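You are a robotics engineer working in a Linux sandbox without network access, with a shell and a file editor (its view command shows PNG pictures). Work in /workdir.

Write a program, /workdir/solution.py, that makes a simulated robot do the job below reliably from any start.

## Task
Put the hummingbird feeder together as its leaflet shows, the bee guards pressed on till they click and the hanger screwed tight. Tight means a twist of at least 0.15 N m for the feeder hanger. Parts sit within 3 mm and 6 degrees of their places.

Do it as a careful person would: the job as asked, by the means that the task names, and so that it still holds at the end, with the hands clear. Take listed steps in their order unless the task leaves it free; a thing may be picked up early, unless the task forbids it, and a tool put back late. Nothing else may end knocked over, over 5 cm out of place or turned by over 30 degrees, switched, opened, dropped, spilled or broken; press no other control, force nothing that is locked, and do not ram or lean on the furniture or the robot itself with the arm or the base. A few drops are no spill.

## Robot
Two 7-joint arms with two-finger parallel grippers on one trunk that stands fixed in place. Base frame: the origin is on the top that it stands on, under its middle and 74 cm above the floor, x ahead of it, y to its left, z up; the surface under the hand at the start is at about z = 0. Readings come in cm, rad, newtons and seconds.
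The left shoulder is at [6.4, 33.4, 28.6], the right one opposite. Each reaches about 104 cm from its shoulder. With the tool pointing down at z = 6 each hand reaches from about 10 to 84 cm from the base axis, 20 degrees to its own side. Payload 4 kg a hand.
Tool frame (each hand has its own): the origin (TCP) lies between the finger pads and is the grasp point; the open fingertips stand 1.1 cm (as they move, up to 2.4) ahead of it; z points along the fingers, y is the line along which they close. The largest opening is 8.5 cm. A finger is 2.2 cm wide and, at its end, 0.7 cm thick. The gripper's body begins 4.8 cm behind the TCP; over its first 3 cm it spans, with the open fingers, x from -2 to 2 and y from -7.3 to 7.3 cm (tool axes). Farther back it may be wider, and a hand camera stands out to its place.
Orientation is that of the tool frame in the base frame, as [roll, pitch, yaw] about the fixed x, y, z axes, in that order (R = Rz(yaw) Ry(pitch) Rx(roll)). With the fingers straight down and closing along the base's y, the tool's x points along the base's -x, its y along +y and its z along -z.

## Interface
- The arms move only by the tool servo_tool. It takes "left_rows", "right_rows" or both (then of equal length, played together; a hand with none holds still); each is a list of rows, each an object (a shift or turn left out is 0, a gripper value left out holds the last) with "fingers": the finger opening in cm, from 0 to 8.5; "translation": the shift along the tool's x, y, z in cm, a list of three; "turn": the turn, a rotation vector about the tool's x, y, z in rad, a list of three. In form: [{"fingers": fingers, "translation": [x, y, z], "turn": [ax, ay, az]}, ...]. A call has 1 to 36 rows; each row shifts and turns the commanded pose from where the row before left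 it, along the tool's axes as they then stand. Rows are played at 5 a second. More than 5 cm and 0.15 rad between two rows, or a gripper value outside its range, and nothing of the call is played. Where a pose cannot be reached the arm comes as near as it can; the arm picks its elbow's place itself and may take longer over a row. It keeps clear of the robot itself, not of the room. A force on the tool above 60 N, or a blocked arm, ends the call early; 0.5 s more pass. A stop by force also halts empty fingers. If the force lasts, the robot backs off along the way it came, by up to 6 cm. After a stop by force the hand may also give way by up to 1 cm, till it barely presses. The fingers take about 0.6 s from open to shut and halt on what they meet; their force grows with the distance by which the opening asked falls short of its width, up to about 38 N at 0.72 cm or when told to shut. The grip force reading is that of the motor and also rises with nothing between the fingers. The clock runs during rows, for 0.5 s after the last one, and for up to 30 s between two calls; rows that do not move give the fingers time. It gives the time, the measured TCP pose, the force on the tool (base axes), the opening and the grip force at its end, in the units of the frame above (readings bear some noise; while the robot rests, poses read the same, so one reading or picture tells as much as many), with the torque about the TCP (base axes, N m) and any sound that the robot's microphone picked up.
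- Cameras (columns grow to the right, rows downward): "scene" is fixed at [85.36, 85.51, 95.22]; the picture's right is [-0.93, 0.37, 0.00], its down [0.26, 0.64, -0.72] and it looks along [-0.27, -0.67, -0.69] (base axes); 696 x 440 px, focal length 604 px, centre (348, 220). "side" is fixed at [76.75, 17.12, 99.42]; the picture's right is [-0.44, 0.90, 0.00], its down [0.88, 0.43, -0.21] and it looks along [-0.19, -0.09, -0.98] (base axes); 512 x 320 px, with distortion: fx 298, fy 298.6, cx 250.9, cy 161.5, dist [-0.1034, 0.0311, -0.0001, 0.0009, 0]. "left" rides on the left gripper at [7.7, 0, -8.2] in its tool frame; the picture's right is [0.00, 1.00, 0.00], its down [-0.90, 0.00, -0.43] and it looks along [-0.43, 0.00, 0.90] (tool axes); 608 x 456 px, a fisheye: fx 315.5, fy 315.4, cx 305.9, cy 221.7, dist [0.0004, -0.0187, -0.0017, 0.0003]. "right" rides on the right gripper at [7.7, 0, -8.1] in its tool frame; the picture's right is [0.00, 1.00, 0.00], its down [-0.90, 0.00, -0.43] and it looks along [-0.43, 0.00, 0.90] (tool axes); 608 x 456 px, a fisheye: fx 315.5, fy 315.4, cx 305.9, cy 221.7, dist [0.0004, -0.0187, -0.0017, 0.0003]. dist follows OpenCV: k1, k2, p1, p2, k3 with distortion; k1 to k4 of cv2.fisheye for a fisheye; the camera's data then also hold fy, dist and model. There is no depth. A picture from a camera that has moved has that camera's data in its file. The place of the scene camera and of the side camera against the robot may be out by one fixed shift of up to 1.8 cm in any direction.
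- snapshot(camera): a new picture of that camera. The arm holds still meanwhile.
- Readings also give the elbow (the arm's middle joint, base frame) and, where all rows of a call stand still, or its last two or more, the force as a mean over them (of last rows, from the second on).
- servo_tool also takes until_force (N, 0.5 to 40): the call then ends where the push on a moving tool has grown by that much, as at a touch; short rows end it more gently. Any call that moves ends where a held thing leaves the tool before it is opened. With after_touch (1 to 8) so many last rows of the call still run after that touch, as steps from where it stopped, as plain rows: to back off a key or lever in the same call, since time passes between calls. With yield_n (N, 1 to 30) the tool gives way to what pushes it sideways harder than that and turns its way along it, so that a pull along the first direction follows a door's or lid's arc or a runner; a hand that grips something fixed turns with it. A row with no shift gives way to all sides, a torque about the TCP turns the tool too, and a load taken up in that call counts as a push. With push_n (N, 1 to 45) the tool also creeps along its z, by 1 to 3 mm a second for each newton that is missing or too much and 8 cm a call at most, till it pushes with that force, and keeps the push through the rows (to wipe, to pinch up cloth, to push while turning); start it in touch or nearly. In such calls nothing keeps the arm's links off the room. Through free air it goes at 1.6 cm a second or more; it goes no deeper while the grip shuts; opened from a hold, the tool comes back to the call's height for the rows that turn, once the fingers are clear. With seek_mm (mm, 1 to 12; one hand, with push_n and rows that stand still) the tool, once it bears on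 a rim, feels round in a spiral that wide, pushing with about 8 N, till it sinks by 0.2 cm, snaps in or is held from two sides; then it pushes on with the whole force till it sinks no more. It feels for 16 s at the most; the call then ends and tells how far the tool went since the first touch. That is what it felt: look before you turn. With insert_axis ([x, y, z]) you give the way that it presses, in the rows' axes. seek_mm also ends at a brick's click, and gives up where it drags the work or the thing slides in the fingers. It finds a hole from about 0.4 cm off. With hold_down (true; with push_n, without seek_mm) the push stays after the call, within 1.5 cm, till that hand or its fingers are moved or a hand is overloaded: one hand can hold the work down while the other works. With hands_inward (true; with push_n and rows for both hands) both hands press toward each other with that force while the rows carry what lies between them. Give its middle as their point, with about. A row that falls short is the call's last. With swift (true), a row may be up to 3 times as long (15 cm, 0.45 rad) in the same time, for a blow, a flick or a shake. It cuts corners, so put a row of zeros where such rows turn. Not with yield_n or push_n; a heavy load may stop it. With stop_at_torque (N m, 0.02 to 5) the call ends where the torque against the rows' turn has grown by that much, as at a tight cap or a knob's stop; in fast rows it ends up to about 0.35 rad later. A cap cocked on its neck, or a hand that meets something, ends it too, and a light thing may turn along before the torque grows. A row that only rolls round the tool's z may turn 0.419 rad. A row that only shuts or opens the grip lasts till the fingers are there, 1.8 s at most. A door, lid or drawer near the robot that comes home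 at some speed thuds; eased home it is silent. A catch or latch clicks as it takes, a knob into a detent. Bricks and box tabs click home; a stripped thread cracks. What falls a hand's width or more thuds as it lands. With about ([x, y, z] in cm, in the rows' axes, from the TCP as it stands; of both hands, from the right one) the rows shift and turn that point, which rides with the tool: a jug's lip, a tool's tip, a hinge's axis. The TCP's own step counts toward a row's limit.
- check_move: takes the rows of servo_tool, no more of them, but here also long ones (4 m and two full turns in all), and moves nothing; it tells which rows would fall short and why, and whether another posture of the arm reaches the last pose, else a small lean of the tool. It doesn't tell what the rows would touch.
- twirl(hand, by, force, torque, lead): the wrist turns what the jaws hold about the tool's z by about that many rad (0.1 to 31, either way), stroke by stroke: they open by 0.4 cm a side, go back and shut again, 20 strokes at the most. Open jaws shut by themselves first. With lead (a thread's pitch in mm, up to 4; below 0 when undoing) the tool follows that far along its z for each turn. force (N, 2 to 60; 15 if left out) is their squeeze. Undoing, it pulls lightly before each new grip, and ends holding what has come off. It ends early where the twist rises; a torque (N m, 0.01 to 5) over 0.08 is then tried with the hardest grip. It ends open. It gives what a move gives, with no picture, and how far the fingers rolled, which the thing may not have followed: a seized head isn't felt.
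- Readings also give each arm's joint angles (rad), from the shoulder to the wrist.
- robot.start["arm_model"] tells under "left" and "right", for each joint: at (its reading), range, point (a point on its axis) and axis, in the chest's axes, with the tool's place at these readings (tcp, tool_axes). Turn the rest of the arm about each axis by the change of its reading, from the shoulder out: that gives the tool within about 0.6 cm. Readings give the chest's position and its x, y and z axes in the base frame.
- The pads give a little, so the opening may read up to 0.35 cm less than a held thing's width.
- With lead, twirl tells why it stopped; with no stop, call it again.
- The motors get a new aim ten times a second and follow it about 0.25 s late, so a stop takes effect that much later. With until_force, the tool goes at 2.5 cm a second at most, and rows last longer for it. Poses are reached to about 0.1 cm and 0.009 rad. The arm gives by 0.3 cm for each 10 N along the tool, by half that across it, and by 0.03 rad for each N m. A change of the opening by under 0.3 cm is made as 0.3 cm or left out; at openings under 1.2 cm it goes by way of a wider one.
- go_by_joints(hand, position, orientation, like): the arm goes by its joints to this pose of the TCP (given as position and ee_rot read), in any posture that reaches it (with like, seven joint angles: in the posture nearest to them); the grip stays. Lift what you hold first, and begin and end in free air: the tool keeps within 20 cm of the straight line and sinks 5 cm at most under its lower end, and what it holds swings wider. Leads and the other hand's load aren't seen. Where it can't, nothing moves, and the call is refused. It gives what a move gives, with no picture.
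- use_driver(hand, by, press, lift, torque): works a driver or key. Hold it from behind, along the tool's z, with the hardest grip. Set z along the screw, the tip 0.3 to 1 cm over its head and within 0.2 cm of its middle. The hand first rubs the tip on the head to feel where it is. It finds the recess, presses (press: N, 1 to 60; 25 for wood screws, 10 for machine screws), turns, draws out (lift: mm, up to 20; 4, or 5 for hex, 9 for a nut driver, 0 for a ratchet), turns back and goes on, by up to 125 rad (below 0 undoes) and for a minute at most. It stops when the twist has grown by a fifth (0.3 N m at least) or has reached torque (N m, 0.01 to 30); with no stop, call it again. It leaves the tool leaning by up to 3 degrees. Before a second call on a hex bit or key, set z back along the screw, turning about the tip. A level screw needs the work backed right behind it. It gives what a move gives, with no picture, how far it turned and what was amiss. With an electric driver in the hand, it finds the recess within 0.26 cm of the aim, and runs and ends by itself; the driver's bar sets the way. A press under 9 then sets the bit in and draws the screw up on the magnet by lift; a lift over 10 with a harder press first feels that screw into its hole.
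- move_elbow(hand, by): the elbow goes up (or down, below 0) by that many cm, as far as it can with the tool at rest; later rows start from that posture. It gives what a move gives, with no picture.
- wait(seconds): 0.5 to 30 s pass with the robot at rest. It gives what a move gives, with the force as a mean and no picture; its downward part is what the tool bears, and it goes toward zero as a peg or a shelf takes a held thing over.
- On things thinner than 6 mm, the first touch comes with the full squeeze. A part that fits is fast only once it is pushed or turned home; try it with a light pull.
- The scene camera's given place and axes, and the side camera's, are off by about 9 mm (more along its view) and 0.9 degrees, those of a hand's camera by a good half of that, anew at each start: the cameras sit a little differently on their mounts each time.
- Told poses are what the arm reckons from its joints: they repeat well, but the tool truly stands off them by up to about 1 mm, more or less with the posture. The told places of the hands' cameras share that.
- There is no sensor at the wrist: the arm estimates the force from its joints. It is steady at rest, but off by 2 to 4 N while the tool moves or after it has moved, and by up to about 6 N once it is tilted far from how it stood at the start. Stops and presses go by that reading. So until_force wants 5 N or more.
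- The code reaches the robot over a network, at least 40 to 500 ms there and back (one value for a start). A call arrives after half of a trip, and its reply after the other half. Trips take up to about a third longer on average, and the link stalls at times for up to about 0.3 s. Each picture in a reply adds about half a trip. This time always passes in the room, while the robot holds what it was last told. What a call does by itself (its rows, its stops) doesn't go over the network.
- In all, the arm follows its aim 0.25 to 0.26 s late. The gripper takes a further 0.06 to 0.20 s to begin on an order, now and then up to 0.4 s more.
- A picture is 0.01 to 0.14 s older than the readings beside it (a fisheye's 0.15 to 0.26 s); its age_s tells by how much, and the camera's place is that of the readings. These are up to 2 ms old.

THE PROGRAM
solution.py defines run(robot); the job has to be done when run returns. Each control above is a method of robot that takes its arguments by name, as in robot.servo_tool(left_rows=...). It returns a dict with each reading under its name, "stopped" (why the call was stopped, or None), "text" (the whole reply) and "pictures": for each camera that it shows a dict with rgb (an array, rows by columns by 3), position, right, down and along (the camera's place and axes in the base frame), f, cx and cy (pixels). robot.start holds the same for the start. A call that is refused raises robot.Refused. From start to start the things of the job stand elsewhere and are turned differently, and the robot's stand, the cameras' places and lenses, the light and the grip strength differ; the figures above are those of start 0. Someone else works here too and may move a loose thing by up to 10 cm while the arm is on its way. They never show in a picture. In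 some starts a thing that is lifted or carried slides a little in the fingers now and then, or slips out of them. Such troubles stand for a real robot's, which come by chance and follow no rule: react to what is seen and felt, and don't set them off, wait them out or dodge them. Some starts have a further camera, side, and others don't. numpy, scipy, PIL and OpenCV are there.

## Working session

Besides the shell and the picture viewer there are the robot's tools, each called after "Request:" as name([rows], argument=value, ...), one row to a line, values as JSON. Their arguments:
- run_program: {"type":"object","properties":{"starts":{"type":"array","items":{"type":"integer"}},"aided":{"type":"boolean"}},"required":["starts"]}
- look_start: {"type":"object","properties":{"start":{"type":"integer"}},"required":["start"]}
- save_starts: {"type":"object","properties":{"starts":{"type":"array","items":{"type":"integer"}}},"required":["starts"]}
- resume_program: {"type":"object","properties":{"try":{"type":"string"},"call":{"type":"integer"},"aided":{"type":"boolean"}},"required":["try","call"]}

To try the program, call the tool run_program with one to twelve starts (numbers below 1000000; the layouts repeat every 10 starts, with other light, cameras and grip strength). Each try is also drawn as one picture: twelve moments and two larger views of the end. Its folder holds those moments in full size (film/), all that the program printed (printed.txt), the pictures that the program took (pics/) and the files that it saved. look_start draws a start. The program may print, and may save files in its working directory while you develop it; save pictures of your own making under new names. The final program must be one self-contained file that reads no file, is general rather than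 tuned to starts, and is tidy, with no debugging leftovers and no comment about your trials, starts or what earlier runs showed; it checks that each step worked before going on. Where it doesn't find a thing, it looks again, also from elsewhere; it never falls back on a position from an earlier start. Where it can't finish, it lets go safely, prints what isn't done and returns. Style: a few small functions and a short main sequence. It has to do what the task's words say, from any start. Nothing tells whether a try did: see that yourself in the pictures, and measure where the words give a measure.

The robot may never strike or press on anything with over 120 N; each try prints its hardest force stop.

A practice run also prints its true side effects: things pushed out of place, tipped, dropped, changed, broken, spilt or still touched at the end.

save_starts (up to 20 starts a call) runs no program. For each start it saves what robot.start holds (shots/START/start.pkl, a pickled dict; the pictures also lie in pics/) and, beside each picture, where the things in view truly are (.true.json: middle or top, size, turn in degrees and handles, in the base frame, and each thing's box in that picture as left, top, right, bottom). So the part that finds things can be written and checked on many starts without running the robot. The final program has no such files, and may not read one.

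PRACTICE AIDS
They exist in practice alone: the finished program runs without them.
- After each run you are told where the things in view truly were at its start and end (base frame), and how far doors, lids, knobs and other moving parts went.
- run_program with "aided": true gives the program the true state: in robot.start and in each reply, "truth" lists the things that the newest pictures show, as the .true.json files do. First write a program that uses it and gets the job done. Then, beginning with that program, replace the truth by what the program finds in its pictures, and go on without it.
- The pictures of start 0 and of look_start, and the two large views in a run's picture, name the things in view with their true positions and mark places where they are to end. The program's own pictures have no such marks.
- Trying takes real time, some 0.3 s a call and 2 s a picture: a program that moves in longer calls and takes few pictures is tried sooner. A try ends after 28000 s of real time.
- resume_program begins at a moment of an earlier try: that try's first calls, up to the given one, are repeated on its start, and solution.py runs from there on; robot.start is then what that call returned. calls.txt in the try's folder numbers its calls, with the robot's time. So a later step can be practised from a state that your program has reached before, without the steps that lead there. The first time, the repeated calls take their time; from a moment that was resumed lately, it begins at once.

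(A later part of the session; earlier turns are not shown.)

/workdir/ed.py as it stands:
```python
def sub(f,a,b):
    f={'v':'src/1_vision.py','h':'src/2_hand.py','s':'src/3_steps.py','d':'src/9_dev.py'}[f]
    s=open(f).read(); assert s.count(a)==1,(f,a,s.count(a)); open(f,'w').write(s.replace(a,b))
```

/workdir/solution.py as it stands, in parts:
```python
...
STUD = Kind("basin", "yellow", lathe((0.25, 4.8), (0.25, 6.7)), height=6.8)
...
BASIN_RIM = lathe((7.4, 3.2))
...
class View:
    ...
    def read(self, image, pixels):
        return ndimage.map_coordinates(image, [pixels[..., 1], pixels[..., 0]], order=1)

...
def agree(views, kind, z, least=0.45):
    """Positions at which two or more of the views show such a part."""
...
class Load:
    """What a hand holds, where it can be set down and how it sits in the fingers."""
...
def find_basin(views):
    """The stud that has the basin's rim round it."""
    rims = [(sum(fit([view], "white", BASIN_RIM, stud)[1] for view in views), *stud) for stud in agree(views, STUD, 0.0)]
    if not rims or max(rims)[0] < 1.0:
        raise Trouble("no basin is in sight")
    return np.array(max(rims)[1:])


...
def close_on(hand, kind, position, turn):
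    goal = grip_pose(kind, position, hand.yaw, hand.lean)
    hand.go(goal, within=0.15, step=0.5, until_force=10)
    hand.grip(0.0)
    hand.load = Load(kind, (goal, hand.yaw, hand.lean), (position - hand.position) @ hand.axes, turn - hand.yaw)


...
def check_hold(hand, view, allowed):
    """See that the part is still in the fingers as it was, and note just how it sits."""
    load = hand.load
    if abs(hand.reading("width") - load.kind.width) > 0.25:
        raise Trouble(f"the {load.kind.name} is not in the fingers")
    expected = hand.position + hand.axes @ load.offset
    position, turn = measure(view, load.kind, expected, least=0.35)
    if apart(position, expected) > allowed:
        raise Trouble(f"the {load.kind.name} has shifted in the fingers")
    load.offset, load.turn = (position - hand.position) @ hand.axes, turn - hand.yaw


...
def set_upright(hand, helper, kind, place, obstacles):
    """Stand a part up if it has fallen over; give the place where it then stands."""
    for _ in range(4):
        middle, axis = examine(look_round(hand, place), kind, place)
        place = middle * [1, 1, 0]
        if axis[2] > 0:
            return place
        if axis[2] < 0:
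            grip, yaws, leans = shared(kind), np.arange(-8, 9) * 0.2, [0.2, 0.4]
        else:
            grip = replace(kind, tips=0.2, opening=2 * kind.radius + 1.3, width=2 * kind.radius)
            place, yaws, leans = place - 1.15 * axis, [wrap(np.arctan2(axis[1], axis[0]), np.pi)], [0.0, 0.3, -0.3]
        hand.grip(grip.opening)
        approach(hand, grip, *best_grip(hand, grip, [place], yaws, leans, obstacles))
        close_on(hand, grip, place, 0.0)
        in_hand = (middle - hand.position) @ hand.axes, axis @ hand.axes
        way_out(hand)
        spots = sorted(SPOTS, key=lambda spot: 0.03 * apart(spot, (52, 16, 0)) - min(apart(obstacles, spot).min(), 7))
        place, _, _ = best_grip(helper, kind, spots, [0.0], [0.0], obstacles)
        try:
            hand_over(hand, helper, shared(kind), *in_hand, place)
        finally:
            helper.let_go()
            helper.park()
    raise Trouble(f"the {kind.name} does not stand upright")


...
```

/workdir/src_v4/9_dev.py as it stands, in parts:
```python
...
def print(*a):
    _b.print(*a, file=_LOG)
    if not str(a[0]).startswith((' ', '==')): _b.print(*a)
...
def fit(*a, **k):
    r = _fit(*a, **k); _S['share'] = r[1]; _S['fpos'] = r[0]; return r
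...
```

```bash
cd /workdir; cat src/1_vision.py; cat build.sh; cat ed.py
```

```text
"""Put the hummingbird feeder together: cover, flowers, bee guards, ant moat, hanger.

Lengths are in cm, angles in rad, forces in N.  Each hand measures with its own
camera, which it first calibrates on the cover's post tips.  A part's position
is the middle of its underside.
"""
from dataclasses import dataclass, replace
from functools import partial

import cv2
import numpy as np
from scipy import ndimage
from scipy.optimize import least_squares
from scipy.spatial.transform import Rotation

UP = np.array([0.0, 0.0, 1.0])


class Trouble(Exception):
    """A step did not work out."""


def heading(angle):
    """Level unit vector(s) at that angle from the base's x."""
    return np.stack([np.cos(angle), np.sin(angle), np.zeros_like(angle, float)], -1)


def unit(vectors):
    return vectors / (np.linalg.norm(vectors, axis=-1, keepdims=True) + 1e-12)


def wrap(angle, period):
    return (angle + period / 2) % period - period / 2


def apart(a, b):
    """Distance as seen from above."""
    return np.linalg.norm((np.asarray(a) - b)[..., :2], axis=-1)


def level_toward(start, end):
    return unit((end - start) * [1, 1, 0])


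def along(axis):
    """A rotation that turns up into that direction."""
    return Rotation.align_vectors([axis], [UP])[0]


def lathe(*rings):
    """Points on level circles, each given as (radius, height)."""
    circle = heading(np.linspace(0, 2 * np.pi, 48, endpoint=False))
    return np.concatenate([r * circle + z * UP for r, z in rings])


# ------------------------------------------------------------------ the parts

@dataclass(frozen=True, eq=False)
class Kind:
    name: str
    colour: str
    shape: np.ndarray           # its convex body
    hole: np.ndarray = None     # the rim of its hole, where that shows from above
    height: float = 0.0
    width: float = 0.0          # between the fingers
    opening: float = 0.0        # of the fingers before and after holding it
    tips: float = 0.0           # height of the fingertips over its underside
    period: float = 0.2         # between the directions from which it can be taken
    seat: float = 0.0           # height of its underside on the feeder
    aside: tuple = (4.0, 0.0)   # where its place shows beside it, ahead and to the left

    @property
    def radius(self):
        return self.shape[:, 0].max()

    @property
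    def middle(self):
        return self.shape[:, 2].max() / 2


STUD = Kind("basin", "yellow", lathe((0.25, 4.8), (0.25, 6.7)), height=6.8)
COVER = Kind("cover", "red", lathe((7.98, 0), (7.98, 1.15)), lathe((0.345, 2.3)),
             height=3.0, width=3.0, opening=4.6, tips=1.3, seat=2.8, aside=(3.0, 15.5))
FLOWER = Kind("flower", "white", lathe((1.75, 0.5), (1.75, 1.05)), lathe((0.37, 0.72)),
              height=1.05, width=3.4, opening=4.7, tips=0.22, period=np.pi / 5, seat=3.97)
GUARD = Kind("bee guard", "yellow", lathe((0.7, 0), (0.7, 1.3), (0.3, 1.48)),
             height=1.5, width=1.4, opening=2.6, tips=0.4, seat=4.9, aside=(2.0, 0.0))
MOAT = Kind("ant moat", "green", lathe((2.39, 0), (2.39, 1.7)),
            height=1.7, width=4.8, opening=6.0, tips=0.5, seat=5.15, aside=(5.0, 0.0))
HANGER = Kind("hanger", "yellow", lathe((1.33, 0), (1.33, 2.85), (0.25, 3.6)),
              height=10.6, width=0.4, opening=3.6, tips=8.0, period=np.pi, seat=5.9)
LOOSE = (FLOWER, GUARD, MOAT, HANGER)

BASIN_RIM = lathe((7.4, 3.2))
STUD_END = lathe((0.28, 5.6), (0.28, 6.55), (0.17, 6.8))
HANGER_ROOM = lathe(*[(1.35, z) for z in np.linspace(0, 10.6, 12)])
FEEDER_ROOM = lathe((7.4, -2.0), (7.4, -1.0), (7.4, 0), (10.3, 0.3), (10.3, 1.0), (8, 1.2), (6, 3.6))
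POST_RADIUS = 5.2
RING_HEIGHT, RING_RADIUS = 9.25, 1.15
TINTS = {"red": (2, -1, -1), "yellow": (0, 1, -1), "green": (-1, 2, -1), "white": (0, 1, 1)}


# --------------------------------------------------------------------- seeing

class View:
    """A hand camera's picture, with the correction of its mount applied."""

    def __init__(self, picture, mount):
        self.picture = picture
        self.focal = np.array([picture["f"], picture["fy"]])
        self.centre = np.array([picture["cx"], picture["cy"]])
        self.rgb = r, g, b = ndimage.gaussian_filter(np.moveaxis(picture["rgb"], -1, 0).astype(float), (0, 0.7, 0.7))
        self.bright = np.maximum(np.maximum(r, g), b)
        self.layers = {"red": r - np.maximum(g, b), "yellow": np.minimum(g, 3 * r - 2 * g) - b,
                       "green": g - np.maximum(r, b), "white": np.minimum(np.minimum(r, g), b)}
        self.remount(mount)

    def remount(self, mount):
        told = np.array([self.picture[k] for k in ("right", "down", "along")]).T
        self.eye = self.picture["position"] + told @ mount[:3]
        self.axes = told @ Rotation.from_rotvec(mount[3:]).as_matrix()

    def bend(self, angle):
        return np.polyval([*self.picture["dist"][::-1], 1.0], angle ** 2)

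    def project(self, points):
        p = (points - self.eye) @ self.axes
        off = np.linalg.norm(p[..., :2], axis=-1, keepdims=True) + 1e-12
        angle = np.arctan2(off, p[..., 2:])
        return self.centre + self.focal * p[..., :2] / off * angle * self.bend(angle)

    def lift(self, pixels, z):
        """Where the pixels' rays meet the level z."""
        q = (np.asarray(pixels, float) - self.centre) / self.focal
        angle = off = np.linalg.norm(q, axis=-1, keepdims=True) + 1e-12
        for _ in range(5):
            angle = off / self.bend(angle)
        ray = np.concatenate([q / off * np.sin(angle), np.cos(angle)], -1) @ self.axes.T
        return self.eye + ray * (z - self.eye[2]) / np.minimum(ray[..., 2:], -0.05)

    def read(self, image, pixels):
        return ndimage.map_coordinates(image, [pixels[..., 1], pixels[..., 0]], order=1)

    def sample(self, colour, points):
        return self.read(self.layers[colour], self.project(points))

    def mask(self, colour):
        layer = self.layers[colour]
        if colour == "white":
            table = np.median(layer[40:260, 120:490])
            return (layer > min(1.35 * table, table + 45)) & (layer > 0.7 * self.bright)
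        return layer > {"red": 0.14, "yellow": 0.2, "green": 0.075}[colour] * (self.bright + 15)


def match(view, mask, shape, guess, reach):
    """Slide a shape's silhouette over a mask; give the best position and its score."""
    middle = shape.mean(0)
    outline = view.project(shape + guess)
    low = np.floor(outline.min(0)).astype(int) - 6
    size = np.ceil(outline.max(0)).astype(int) + 7 - low
    inside = np.zeros(size[::-1], np.uint8)
    hull = cv2.convexHull(np.round((outline - low) * 16).astype(np.int32))
    cv2.fillConvexPoly(inside, hull, 1, shift=4)
    band = cv2.dilate(inside, np.ones((9, 9))) - cv2.dilate(inside, np.ones((3, 3)))
    stencil = (inside / inside.sum() - band / band.sum()).astype(np.float32)
    shift = np.float32([[1, 0, reach - low[0]], [0, 1, reach - low[1]]])
    patch = cv2.warpAffine(mask.astype(np.float32), shift, tuple(size + 2 * reach))
    _, score, _, best = cv2.minMaxLoc(cv2.matchTemplate(patch, stencil, cv2.TM_CCORR))
    pixel = view.project(guess + middle) + np.array(best) - reach
    return view.lift(pixel, guess[2] + middle[2]) - middle, score


def spot(view, kind, z, least):
    """Scores and rough positions of all that looks like this kind of part standing at height z."""
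    mask, step = view.mask(kind.colour), max(kind.radius / 4, 0.15)
    grid = np.stack(np.meshgrid(np.arange(22, 75, step), np.arange(-46, 44, step), [z]), -1)[:, :, 0]
    plan = view.read(mask.astype(np.float32), view.project(grid + kind.shape.mean(0)))
    size = kind.radius / step
    blobs = ndimage.gaussian_filter(plan, 0.6 * size) - ndimage.gaussian_filter(plan, 1.5 * size)
    found = []
    for position in grid[(blobs == ndimage.maximum_filter(blobs, 9)) & (blobs > 0.2)]:
        for reach in (8 + int(12 * step), 4):
            position, score = match(view, mask, kind.shape, position, reach)
        if score > least:
            found.append((score, position))
    return found


def trace(view, colour, points, span, sign):
    """Look for the colour's edge across the outline of a convex set of points."""
    hull = cv2.convexHull(view.project(points).astype(np.float32), returnPoints=False).ravel()
    corners = points[np.append(hull, hull[0])]
    run = np.append(0, np.cumsum(np.linalg.norm(np.diff(view.project(corners), axis=0), axis=1)))
    stops = np.linspace(0, run[-1], 72, endpoint=False)
    rim = np.stack([np.interp(stops, run, c) for c in corners.T], -1)
    pixels = view.project(rim)
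    normal = unit(np.roll(pixels, -1, 0) - np.roll(pixels, 1, 0))[:, ::-1] * [1, -1]
    steps = np.arange(-span - 0.5, span + 0.51, 0.1)
    rgb = np.stack([view.read(plane, pixels[:, None] + normal[:, None] * steps[:, None]) for plane in view.rgb], -1)
    change, tint = unit(rgb[:, :8].mean(1) - rgb[:, -8:].mean(1)), sign * unit(np.array(TINTS[colour]))
    profile = np.einsum("nsc,nc->ns", rgb, change + tint)
    drop = ndimage.gaussian_filter1d(profile[:, :-10] - profile[:, 10:], 3, axis=1)
    edge = pixels + normal * steps[5:-5][drop.argmax(1), None]
    clear = (change @ tint > 0) & (drop.max(1) > 4.5) & (drop.argmax(1) % (drop.shape[1] - 1) > 0)
    return rim[clear], normal[clear], edge[clear]


def fit(views, colour, shape, position, free=2, sign=1, spans=(5, 3, 2)):
    """Move a shape till its outline lies on the edges; give its position and the share that agrees."""
    position, share = np.array(position, float), 0.0
    for span in spans:
        marks = [(view, *trace(view, colour, shape + position, span, sign)) for view in views]

        def misses(step):
            step = np.pad(step, (0, 3 - free))
            return np.concatenate([((view.project(rim + step) - edge) * normal).sum(1)
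                                   for view, rim, normal, edge in marks] + [step])

        best = least_squares(misses, np.zeros(free), loss="cauchy", f_scale=0.7)
        position[:free] += best.x
        share = np.sum(np.abs(best.fun[:-3]) < span / 2) / (72 * len(views))
    return position, share


def phase(view, colour, centre, radii, lobes):
    """Direction of one of the lobes that the colour makes round a centre, and their strength."""
    angles = np.linspace(0, 2 * np.pi, 720, endpoint=False)
    ring = view.sample(colour, centre + np.multiply.outer(radii, heading(angles))).mean(0)
    wave = np.mean(ring * np.exp(1j * lobes * angles))
    return np.angle(wave) / lobes, abs(wave)


def spoke_angle(view, cover):
    """Direction of a spoke of the cover's perch ring."""
    angles = np.linspace(0, 2 * np.pi, 1440, endpoint=False)
    points = cover + 0.75 * UP + np.multiply.outer([8.6, 8.9, 9.2], heading(angles))
    ring = view.read(view.mask("red").astype(float), view.project(points)).min(0)
    ridge = ndimage.gaussian_filter1d(ring, 6, mode="wrap") - ndimage.gaussian_filter1d(ring, 20, mode="wrap")
    return angles[np.maximum(ridge, 0).reshape(4, -1).sum(0).argmax()]


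def post_tips(cover, spoke):
    return cover + COVER.height * UP + POST_RADIUS * heading(spoke + np.pi / 4 + np.arange(4) * np.pi / 2)


def post_dot(view, image, tip, reach):
    """The dot on a post's tip near there, which is dark in that image of the view, or None."""
    grid = np.arange(-reach, reach + 0.001, 0.015)
    points = tip + np.stack(np.meshgrid(grid, grid, [0.0]), -1)
    around = heading(np.arange(12) * np.pi / 6)
    depth = (np.sort(view.read(image, view.project(points + 0.21 * around)))[..., :6].mean(-1)
             - view.read(image, view.project(points + 0.04 * around)).mean(-1))
    depth = ndimage.gaussian_filter(depth, 2)
    i, j = np.unravel_index(depth.argmax(), depth.shape)
    inside = 0 < min(i, j) and max(i, j) < len(grid) - 1
    return points[i, j, 0] if inside and depth[i, j] > 5 else None


def ring_angle(view, hanger):
    """Direction of the plane of the hanger's ring."""
    angles, round_ring = np.linspace(0, np.pi, 90, endpoint=False), np.linspace(0, 2 * np.pi, 60)
    across = np.multiply.outer(np.cos(round_ring), heading(angles))
    upward = np.multiply.outer(np.sin(round_ring), UP)[:, None]
    shine = view.sample("yellow", hanger + RING_HEIGHT * UP + RING_RADIUS * (across + upward))
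    return angles[np.sqrt(np.maximum(shine, 0)).mean(0).argmax()]


def measure(view, kind, guess, least=0.5):
    """Exact position of a part near the guess, and the direction of its petal or ring."""
    if kind.hole is None:
        position, share = fit([view], kind.colour, kind.shape, guess)
    else:
        position, share = fit([view], kind.colour, kind.hole, guess, sign=-1, spans=(4, 3, 2))
    if share < least:
        raise Trouble(f"the {kind.name} is not where it was")
    if kind is FLOWER:
        return position, phase(view, "white", position + FLOWER.height * UP, [1.55, 1.7, 1.9], 5)[0]
    return position, ring_angle(view, position) if kind is HANGER else 0.0


def hole_depth(view, flower):
    """Positive for a flower that shows its dished top, whose hole appears shifted toward the camera."""
    grid = np.arange(-2.1, 2.1, 0.05)
    points = flower + np.stack(np.meshgrid(grid, grid, [FLOWER.height / 2]), -1)[:, :, 0]
    shine, off = view.sample("white", points), apart(points, flower)
    face = (shine > 0.85 * np.median(shine[off < 1.2])) & (off < 2.1)
    whole = ndimage.binary_fill_holes(face)
    hole = whole & ~face & (off < 0.9)
    return (points[hole].mean(0) - points[whole].mean(0)) @ (view.eye - flower) if hole.any() else 0.0


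def like_a_top(views, kind, middle, end):
    """How much the end of a part in that direction looks like its top."""
    if kind is FLOWER:
        return end[2] * sum(hole_depth(view, middle) for view in views)
    if kind is HANGER:
        ring = middle + (RING_HEIGHT - kind.middle) * end + lathe((0.6, 0), (RING_RADIUS, 0))
        return end[2] or np.mean([view.read(view.mask("yellow") * 1.0, view.project(ring)) for view in views])
    mouth = middle + kind.middle * end + along(end).apply(lathe((0.12, 0), (0.55, 0)))
    shades = [view.read(view.bright, view.project(mouth)).reshape(2, -1).mean(1) + 1.0
              for view in views if unit(view.eye - middle) @ end > 0.35]
    return max((bore / rim for bore, rim in shades), default=0.7)


def examine(views, kind, guess):
    """The middle of a part that may have fallen over, and the direction of its top."""
    mask = views[0].mask(kind.colour)

    def locate(axis):
        body = along(axis).apply(kind.shape - kind.middle * UP)
        rough, _ = match(views[0], mask, body, np.append(guess[:2], kind.middle if axis[2] else kind.radius), 12)
        return *fit(views, kind.colour, body, rough), axis

    lying = heading(np.arange(24) * np.pi / 12) if kind in (GUARD, HANGER) else []
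    middle, share, axis = max(map(locate, [UP, *lying]), key=lambda found: found[1])
    if share < 0.2:
        raise Trouble(f"the {kind.name} is not where it was")
    top = max(axis, -axis, key=partial(like_a_top, views, kind, middle))
    return middle if top[2] else locate(top)[0], top


def agree(views, kind, z, least=0.45):
    """Positions at which two or more of the views show such a part."""
    seen = [(score, position, view) for view in views for score, position in spot(view, kind, z, least)]
    found = []
    for _, position, _ in sorted(seen, key=lambda item: -item[0]):
        same = {view: other for _, other, view in seen if apart(other, position) < 0.7 + kind.radius / 10}
        if len(same) > 1 and all(apart(position, known) > 0.7 + kind.radius for known in found):
            found.append(np.mean(list(same.values()), axis=0))
    return found
#!/bin/bash
cd /workdir
if [ "$1" = final ]; then cat src/[0-8]*.py > solution.py; else cat src/[0-9]*.py > solution.py; fi
python3 -c "import ast;ast.parse(open('solution.py').read())" && wc -l solution.py
def sub(f,a,b):
    f={'v':'src/1_vision.py','h':'src/2_hand.py','s':'src/3_steps.py','d':'src/9_dev.py'}[f]
    s=open(f).read(); assert s.count(a)==1,(f,a,s.count(a)); open(f,'w').write(s.replace(a,b))
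```

```bash
cd /workdir; cat > /tmp/e.py <<'EOF'
exec(open('ed.py').read())
sub('s','''    hand.load = Load(kind, (goal, hand.yaw, hand.lean), (position - hand.position) @ hand.axes, turn - hand.yaw)
''','''    centred = (position - hand.position) @ hand.axes * [1, 0, 1]
    hand.load = Load(kind, (goal, hand.yaw, hand.lean), centred, turn - hand.yaw)
''')
sub('s','''        in_hand = (middle - hand.position) @ hand.axes, axis @ hand.axes
''','''        in_hand = (middle - hand.position) @ hand.axes * [1, 0, 1], axis @ hand.axes
''')
sub('s','''    rims = [(sum(fit([view], "white", BASIN_RIM, stud)[1] for view in views), *stud) for stud in agree(views, STUD, 0.0)]
''','''    rims = [(sum(fit([view], "white", BASIN_RIM, stud)[1] for view in views), *stud)
            for stud in agree(views, STUD, 0.0)]
''')
sub('s','least=0.35)','least=0.3)')
EOF
python3 /tmp/e.py; ./build.sh final; awk 'length>120' solution.py | wc -l
python3 - <<'EOF'
import ast,re
src=open('/workdir/solution.py').read()
t=ast.parse(src)
names=set()
for n in ast.walk(t):
    if isinstance(n,(ast.FunctionDef,ast.ClassDef)): names.add(n.name)
    if isinstance(n,ast.Name) and isinstance(n.ctx,ast.Store): names.add(n.id)
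    if isinstance(n,ast.alias): names.add(n.asname or n.name)
    if isinstance(n,ast.arg): names.add(n.arg)
for n in sorted(names):
    if len(re.findall(r'\b'+re.escape(n)+r'\b',src))<2: print('once',n)
EOF
cp -r src src_v5; cat src/9_dev.py
```

```text
986 solution.py
0


# ============================ DEV INSTRUMENTATION ============================
import pickle as _pk, functools as _ft
np.set_printoptions(precision=2, suppress=True, linewidth=200)
_LOG = open('log.txt', 'w', buffering=1)
import builtins as _b
def print(*a):
    _b.print(*a, file=_LOG)
    if not str(a[0]).startswith((' ', '==')): _b.print(*a)
_S = {'n': 0, 'truth': [], 'hand': None}
def _f(x):
    if isinstance(x, Kind): return x.name
    if isinstance(x, View): return 'v%d' % getattr(x, 'n', -1)
    if isinstance(x, Hand): return x.side[0].upper()
    if isinstance(x, Feeder): return 'F'
    if isinstance(x, (float, np.floating)): return '%.2f' % x
    if isinstance(x, np.ndarray): return str(x) if x.size < 13 else 'arr'
    if isinstance(x, list) and len(x) > 20: return 'many'
    if isinstance(x, (list, tuple)): return '[' + ' '.join(_f(i) for i in x[:8]) + ']'
    return str(x)
_N = {'cover': 'cover', 'flower': 'flower', 'bee guard': 'guard', 'ant moat': 'moat', 'hanger': 'hanger', 'basin': 'basin'}
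def _true(kind, p):
    c = [t for t in _S['truth'] if _N[kind.name] in t['name']]
    if not c: return ''
    t = min(c, key=lambda t: apart(np.array(t['centre']), p))
    return ' TRUE %s z%s yaw %s tilt %s' % (t['centre'][:2], t['foot_top_z'][0], t['yaw'], t['tilt'])
def _log(name, extra=None):
    fn = globals()[name]
    @_ft.wraps(fn)
    def w(*a, **k):
        try: r = fn(*a, **k)
        except Trouble as e:
            print('  !', name, _f(list(a)), e); raise
        print('  .', name, _f([x for x in a]), '->', _f(r), extra(a, r) if extra else '')
        return r
    globals()[name] = w
_look, _servo, _persist, _fit, _match = Hand.look, Hand.servo, persist, fit, match
def _lk(self):
    self.reply = self.robot.wait(seconds=0.5); _S['calls'] = _S.get('calls', 0) + 2
    r = self.robot.snapshot(camera=self.side)
    v = View(r['pictures'][self.side], self.mount); _S['n'] += 1; v.n = _S['n']; _S['truth'] = r.get('truth', [])
    pic = dict(v.picture); pic['rgb'] = cv2.imencode('.png', pic['rgb'])[1]
    _pk.dump(dict(pic=pic, side=self.side, mount=self.mount, tcp=self.position, R=self.axes, yaw=self.yaw, lean=self.lean, truth=_S['truth'], load=None if not self.load else (self.load.kind.name, self.load.offset), width=self.reading('width')), open('view%03d.pkl' % v.n, 'wb'))
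    return v
Hand.look = _lk
def _sv(self, rows, **o):
    _servo(self, rows, **o); r = self.reply; _S['t'] = r['time_s']
    if r['stopped'] or r.get('heard') or _S.get('verbose'):
        print('    >', r['time_s'], self.side[0], self.position, 'F', self.reading('wrist_force'), 'T', self.reading('ft_torque'), 'w', self.reading('width'), 'E', self.reading('elbow').round(0), (r['stopped'] or '').replace('the force on the tool changed by as much as asked', 'TOUCH')[:110], r.get('heard') or '')
Hand.servo = _sv
_sw = Hand.swing
def _swing(self, *a, **k):
    _sw(self, *a, **k); r = self.reply
    if r['stopped'] or _S.get('verbose'): print('    >> swing', r['time_s'], self.side[0], self.position, self.reading('ee_rot'), 'E', self.reading('elbow').round(0), self.reading('joint angles'), r['stopped'] or '')
Hand.swing = _swing
def persist(hand, step, *a):
    print('==', max(hand.reply['time_s'], _S.get('t', 0)), step.__name__, _f(list(a)))
    _S['verbose'] = step.__name__ in ('press_guard', 'tighten')
    r = _persist(hand, step, *a)
    return r
def fit(*a, **k):
    r = _fit(*a, **k); _S['share'] = r[1]; _S['fpos'] = r[0]; return r
def match(*a, **k):
    r = _match(*a, **k); _S['score'] = r[1]; _S['mpos'] = r[0]; return r
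_ls = least_squares
def least_squares(f, x0, **k):
    r = _ls(f, x0, **k)
    if len(x0) == 9 and 'loss' in k: print('  BA', np.round(r.x, 3).tolist(), np.linalg.norm(r.fun[:-6].reshape(-1, 2), axis=1).round(1))
    return r
_log('measure', lambda a, r: 'share %.2f' % _S['share'] + _true(a[1], r[0]))
_log('stud_top', lambda a, r: 'share %.2f score %.2f' % (_S['share'], _S['score']) + _true(STUD, r))
_cf = Feeder.confirm
def _confirm(self, view):
    try: _cf(self, view)
    finally: print('  . confirm', _f(view), 'share %.2f off %.2f' % (_S['share'], apart(_S['fpos'], self.position)), _true(COVER, self.position))
Feeder.confirm = _confirm
_log('agree'); _log('best_grip'); _log('examine', lambda a, r: _true(a[1], r[0])); _log('set_upright'); _log('make_room'); _log('hand_over'); _log('find_basin', lambda a, r: _true(STUD, r))
_log('twist', lambda a, r: 'yaw %.2f %s' % (a[0].yaw, a[0].position))
_log('is_tight', lambda a, r: 'spoke %.1f share %.2f' % (np.degrees(a[1].spoke), _S['share']) + _true(COVER, a[1].position) + _true(HANGER, a[1].position))
_seated = seated
def seated(view, mask, kind, place):
    r = _seated(view, mask, kind, place)
    print('  . seated', _f(view), kind.name, r, 'score %.2f off %.2f' % (_S['score'], apart(_S['mpos'], place)), _true(kind, place) if _S['score'] > 0.1 else ''); return r
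_log('check_hold', lambda a, r: 'off %s turn %.2f w %s' % (a[0].load.offset, a[0].load.turn, a[0].reading('width')))
_log('inspect', lambda a, r: '%s spoke %.1f share %.2f' % (a[1].position, np.degrees(a[1].spoke), _S['share']) + _true(COVER, a[1].position))
_log('lower', lambda a, r: str(a[0].position + a[0].axes @ a[0].load.offset))
_pd = post_dot
def post_dot(view, image, tip, reach):
    r = _pd(view, image, tip, reach)
    if reach < 0.39: print('  . post_dot', _f(view), tip, None if r is None else (r - tip)[:2])
    return r
_lg = Hand.let_go
def _letgo(self):
    _lg(self); _lk(self)
    print('  . after let_go v%d' % _S['n'], [(t['name'].split()[-1], t['centre'], t['tilt']) for t in _S['truth'] if t['tilt'] > 2 and 'leaf' not in t['name']])
Hand.let_go = _letgo
```

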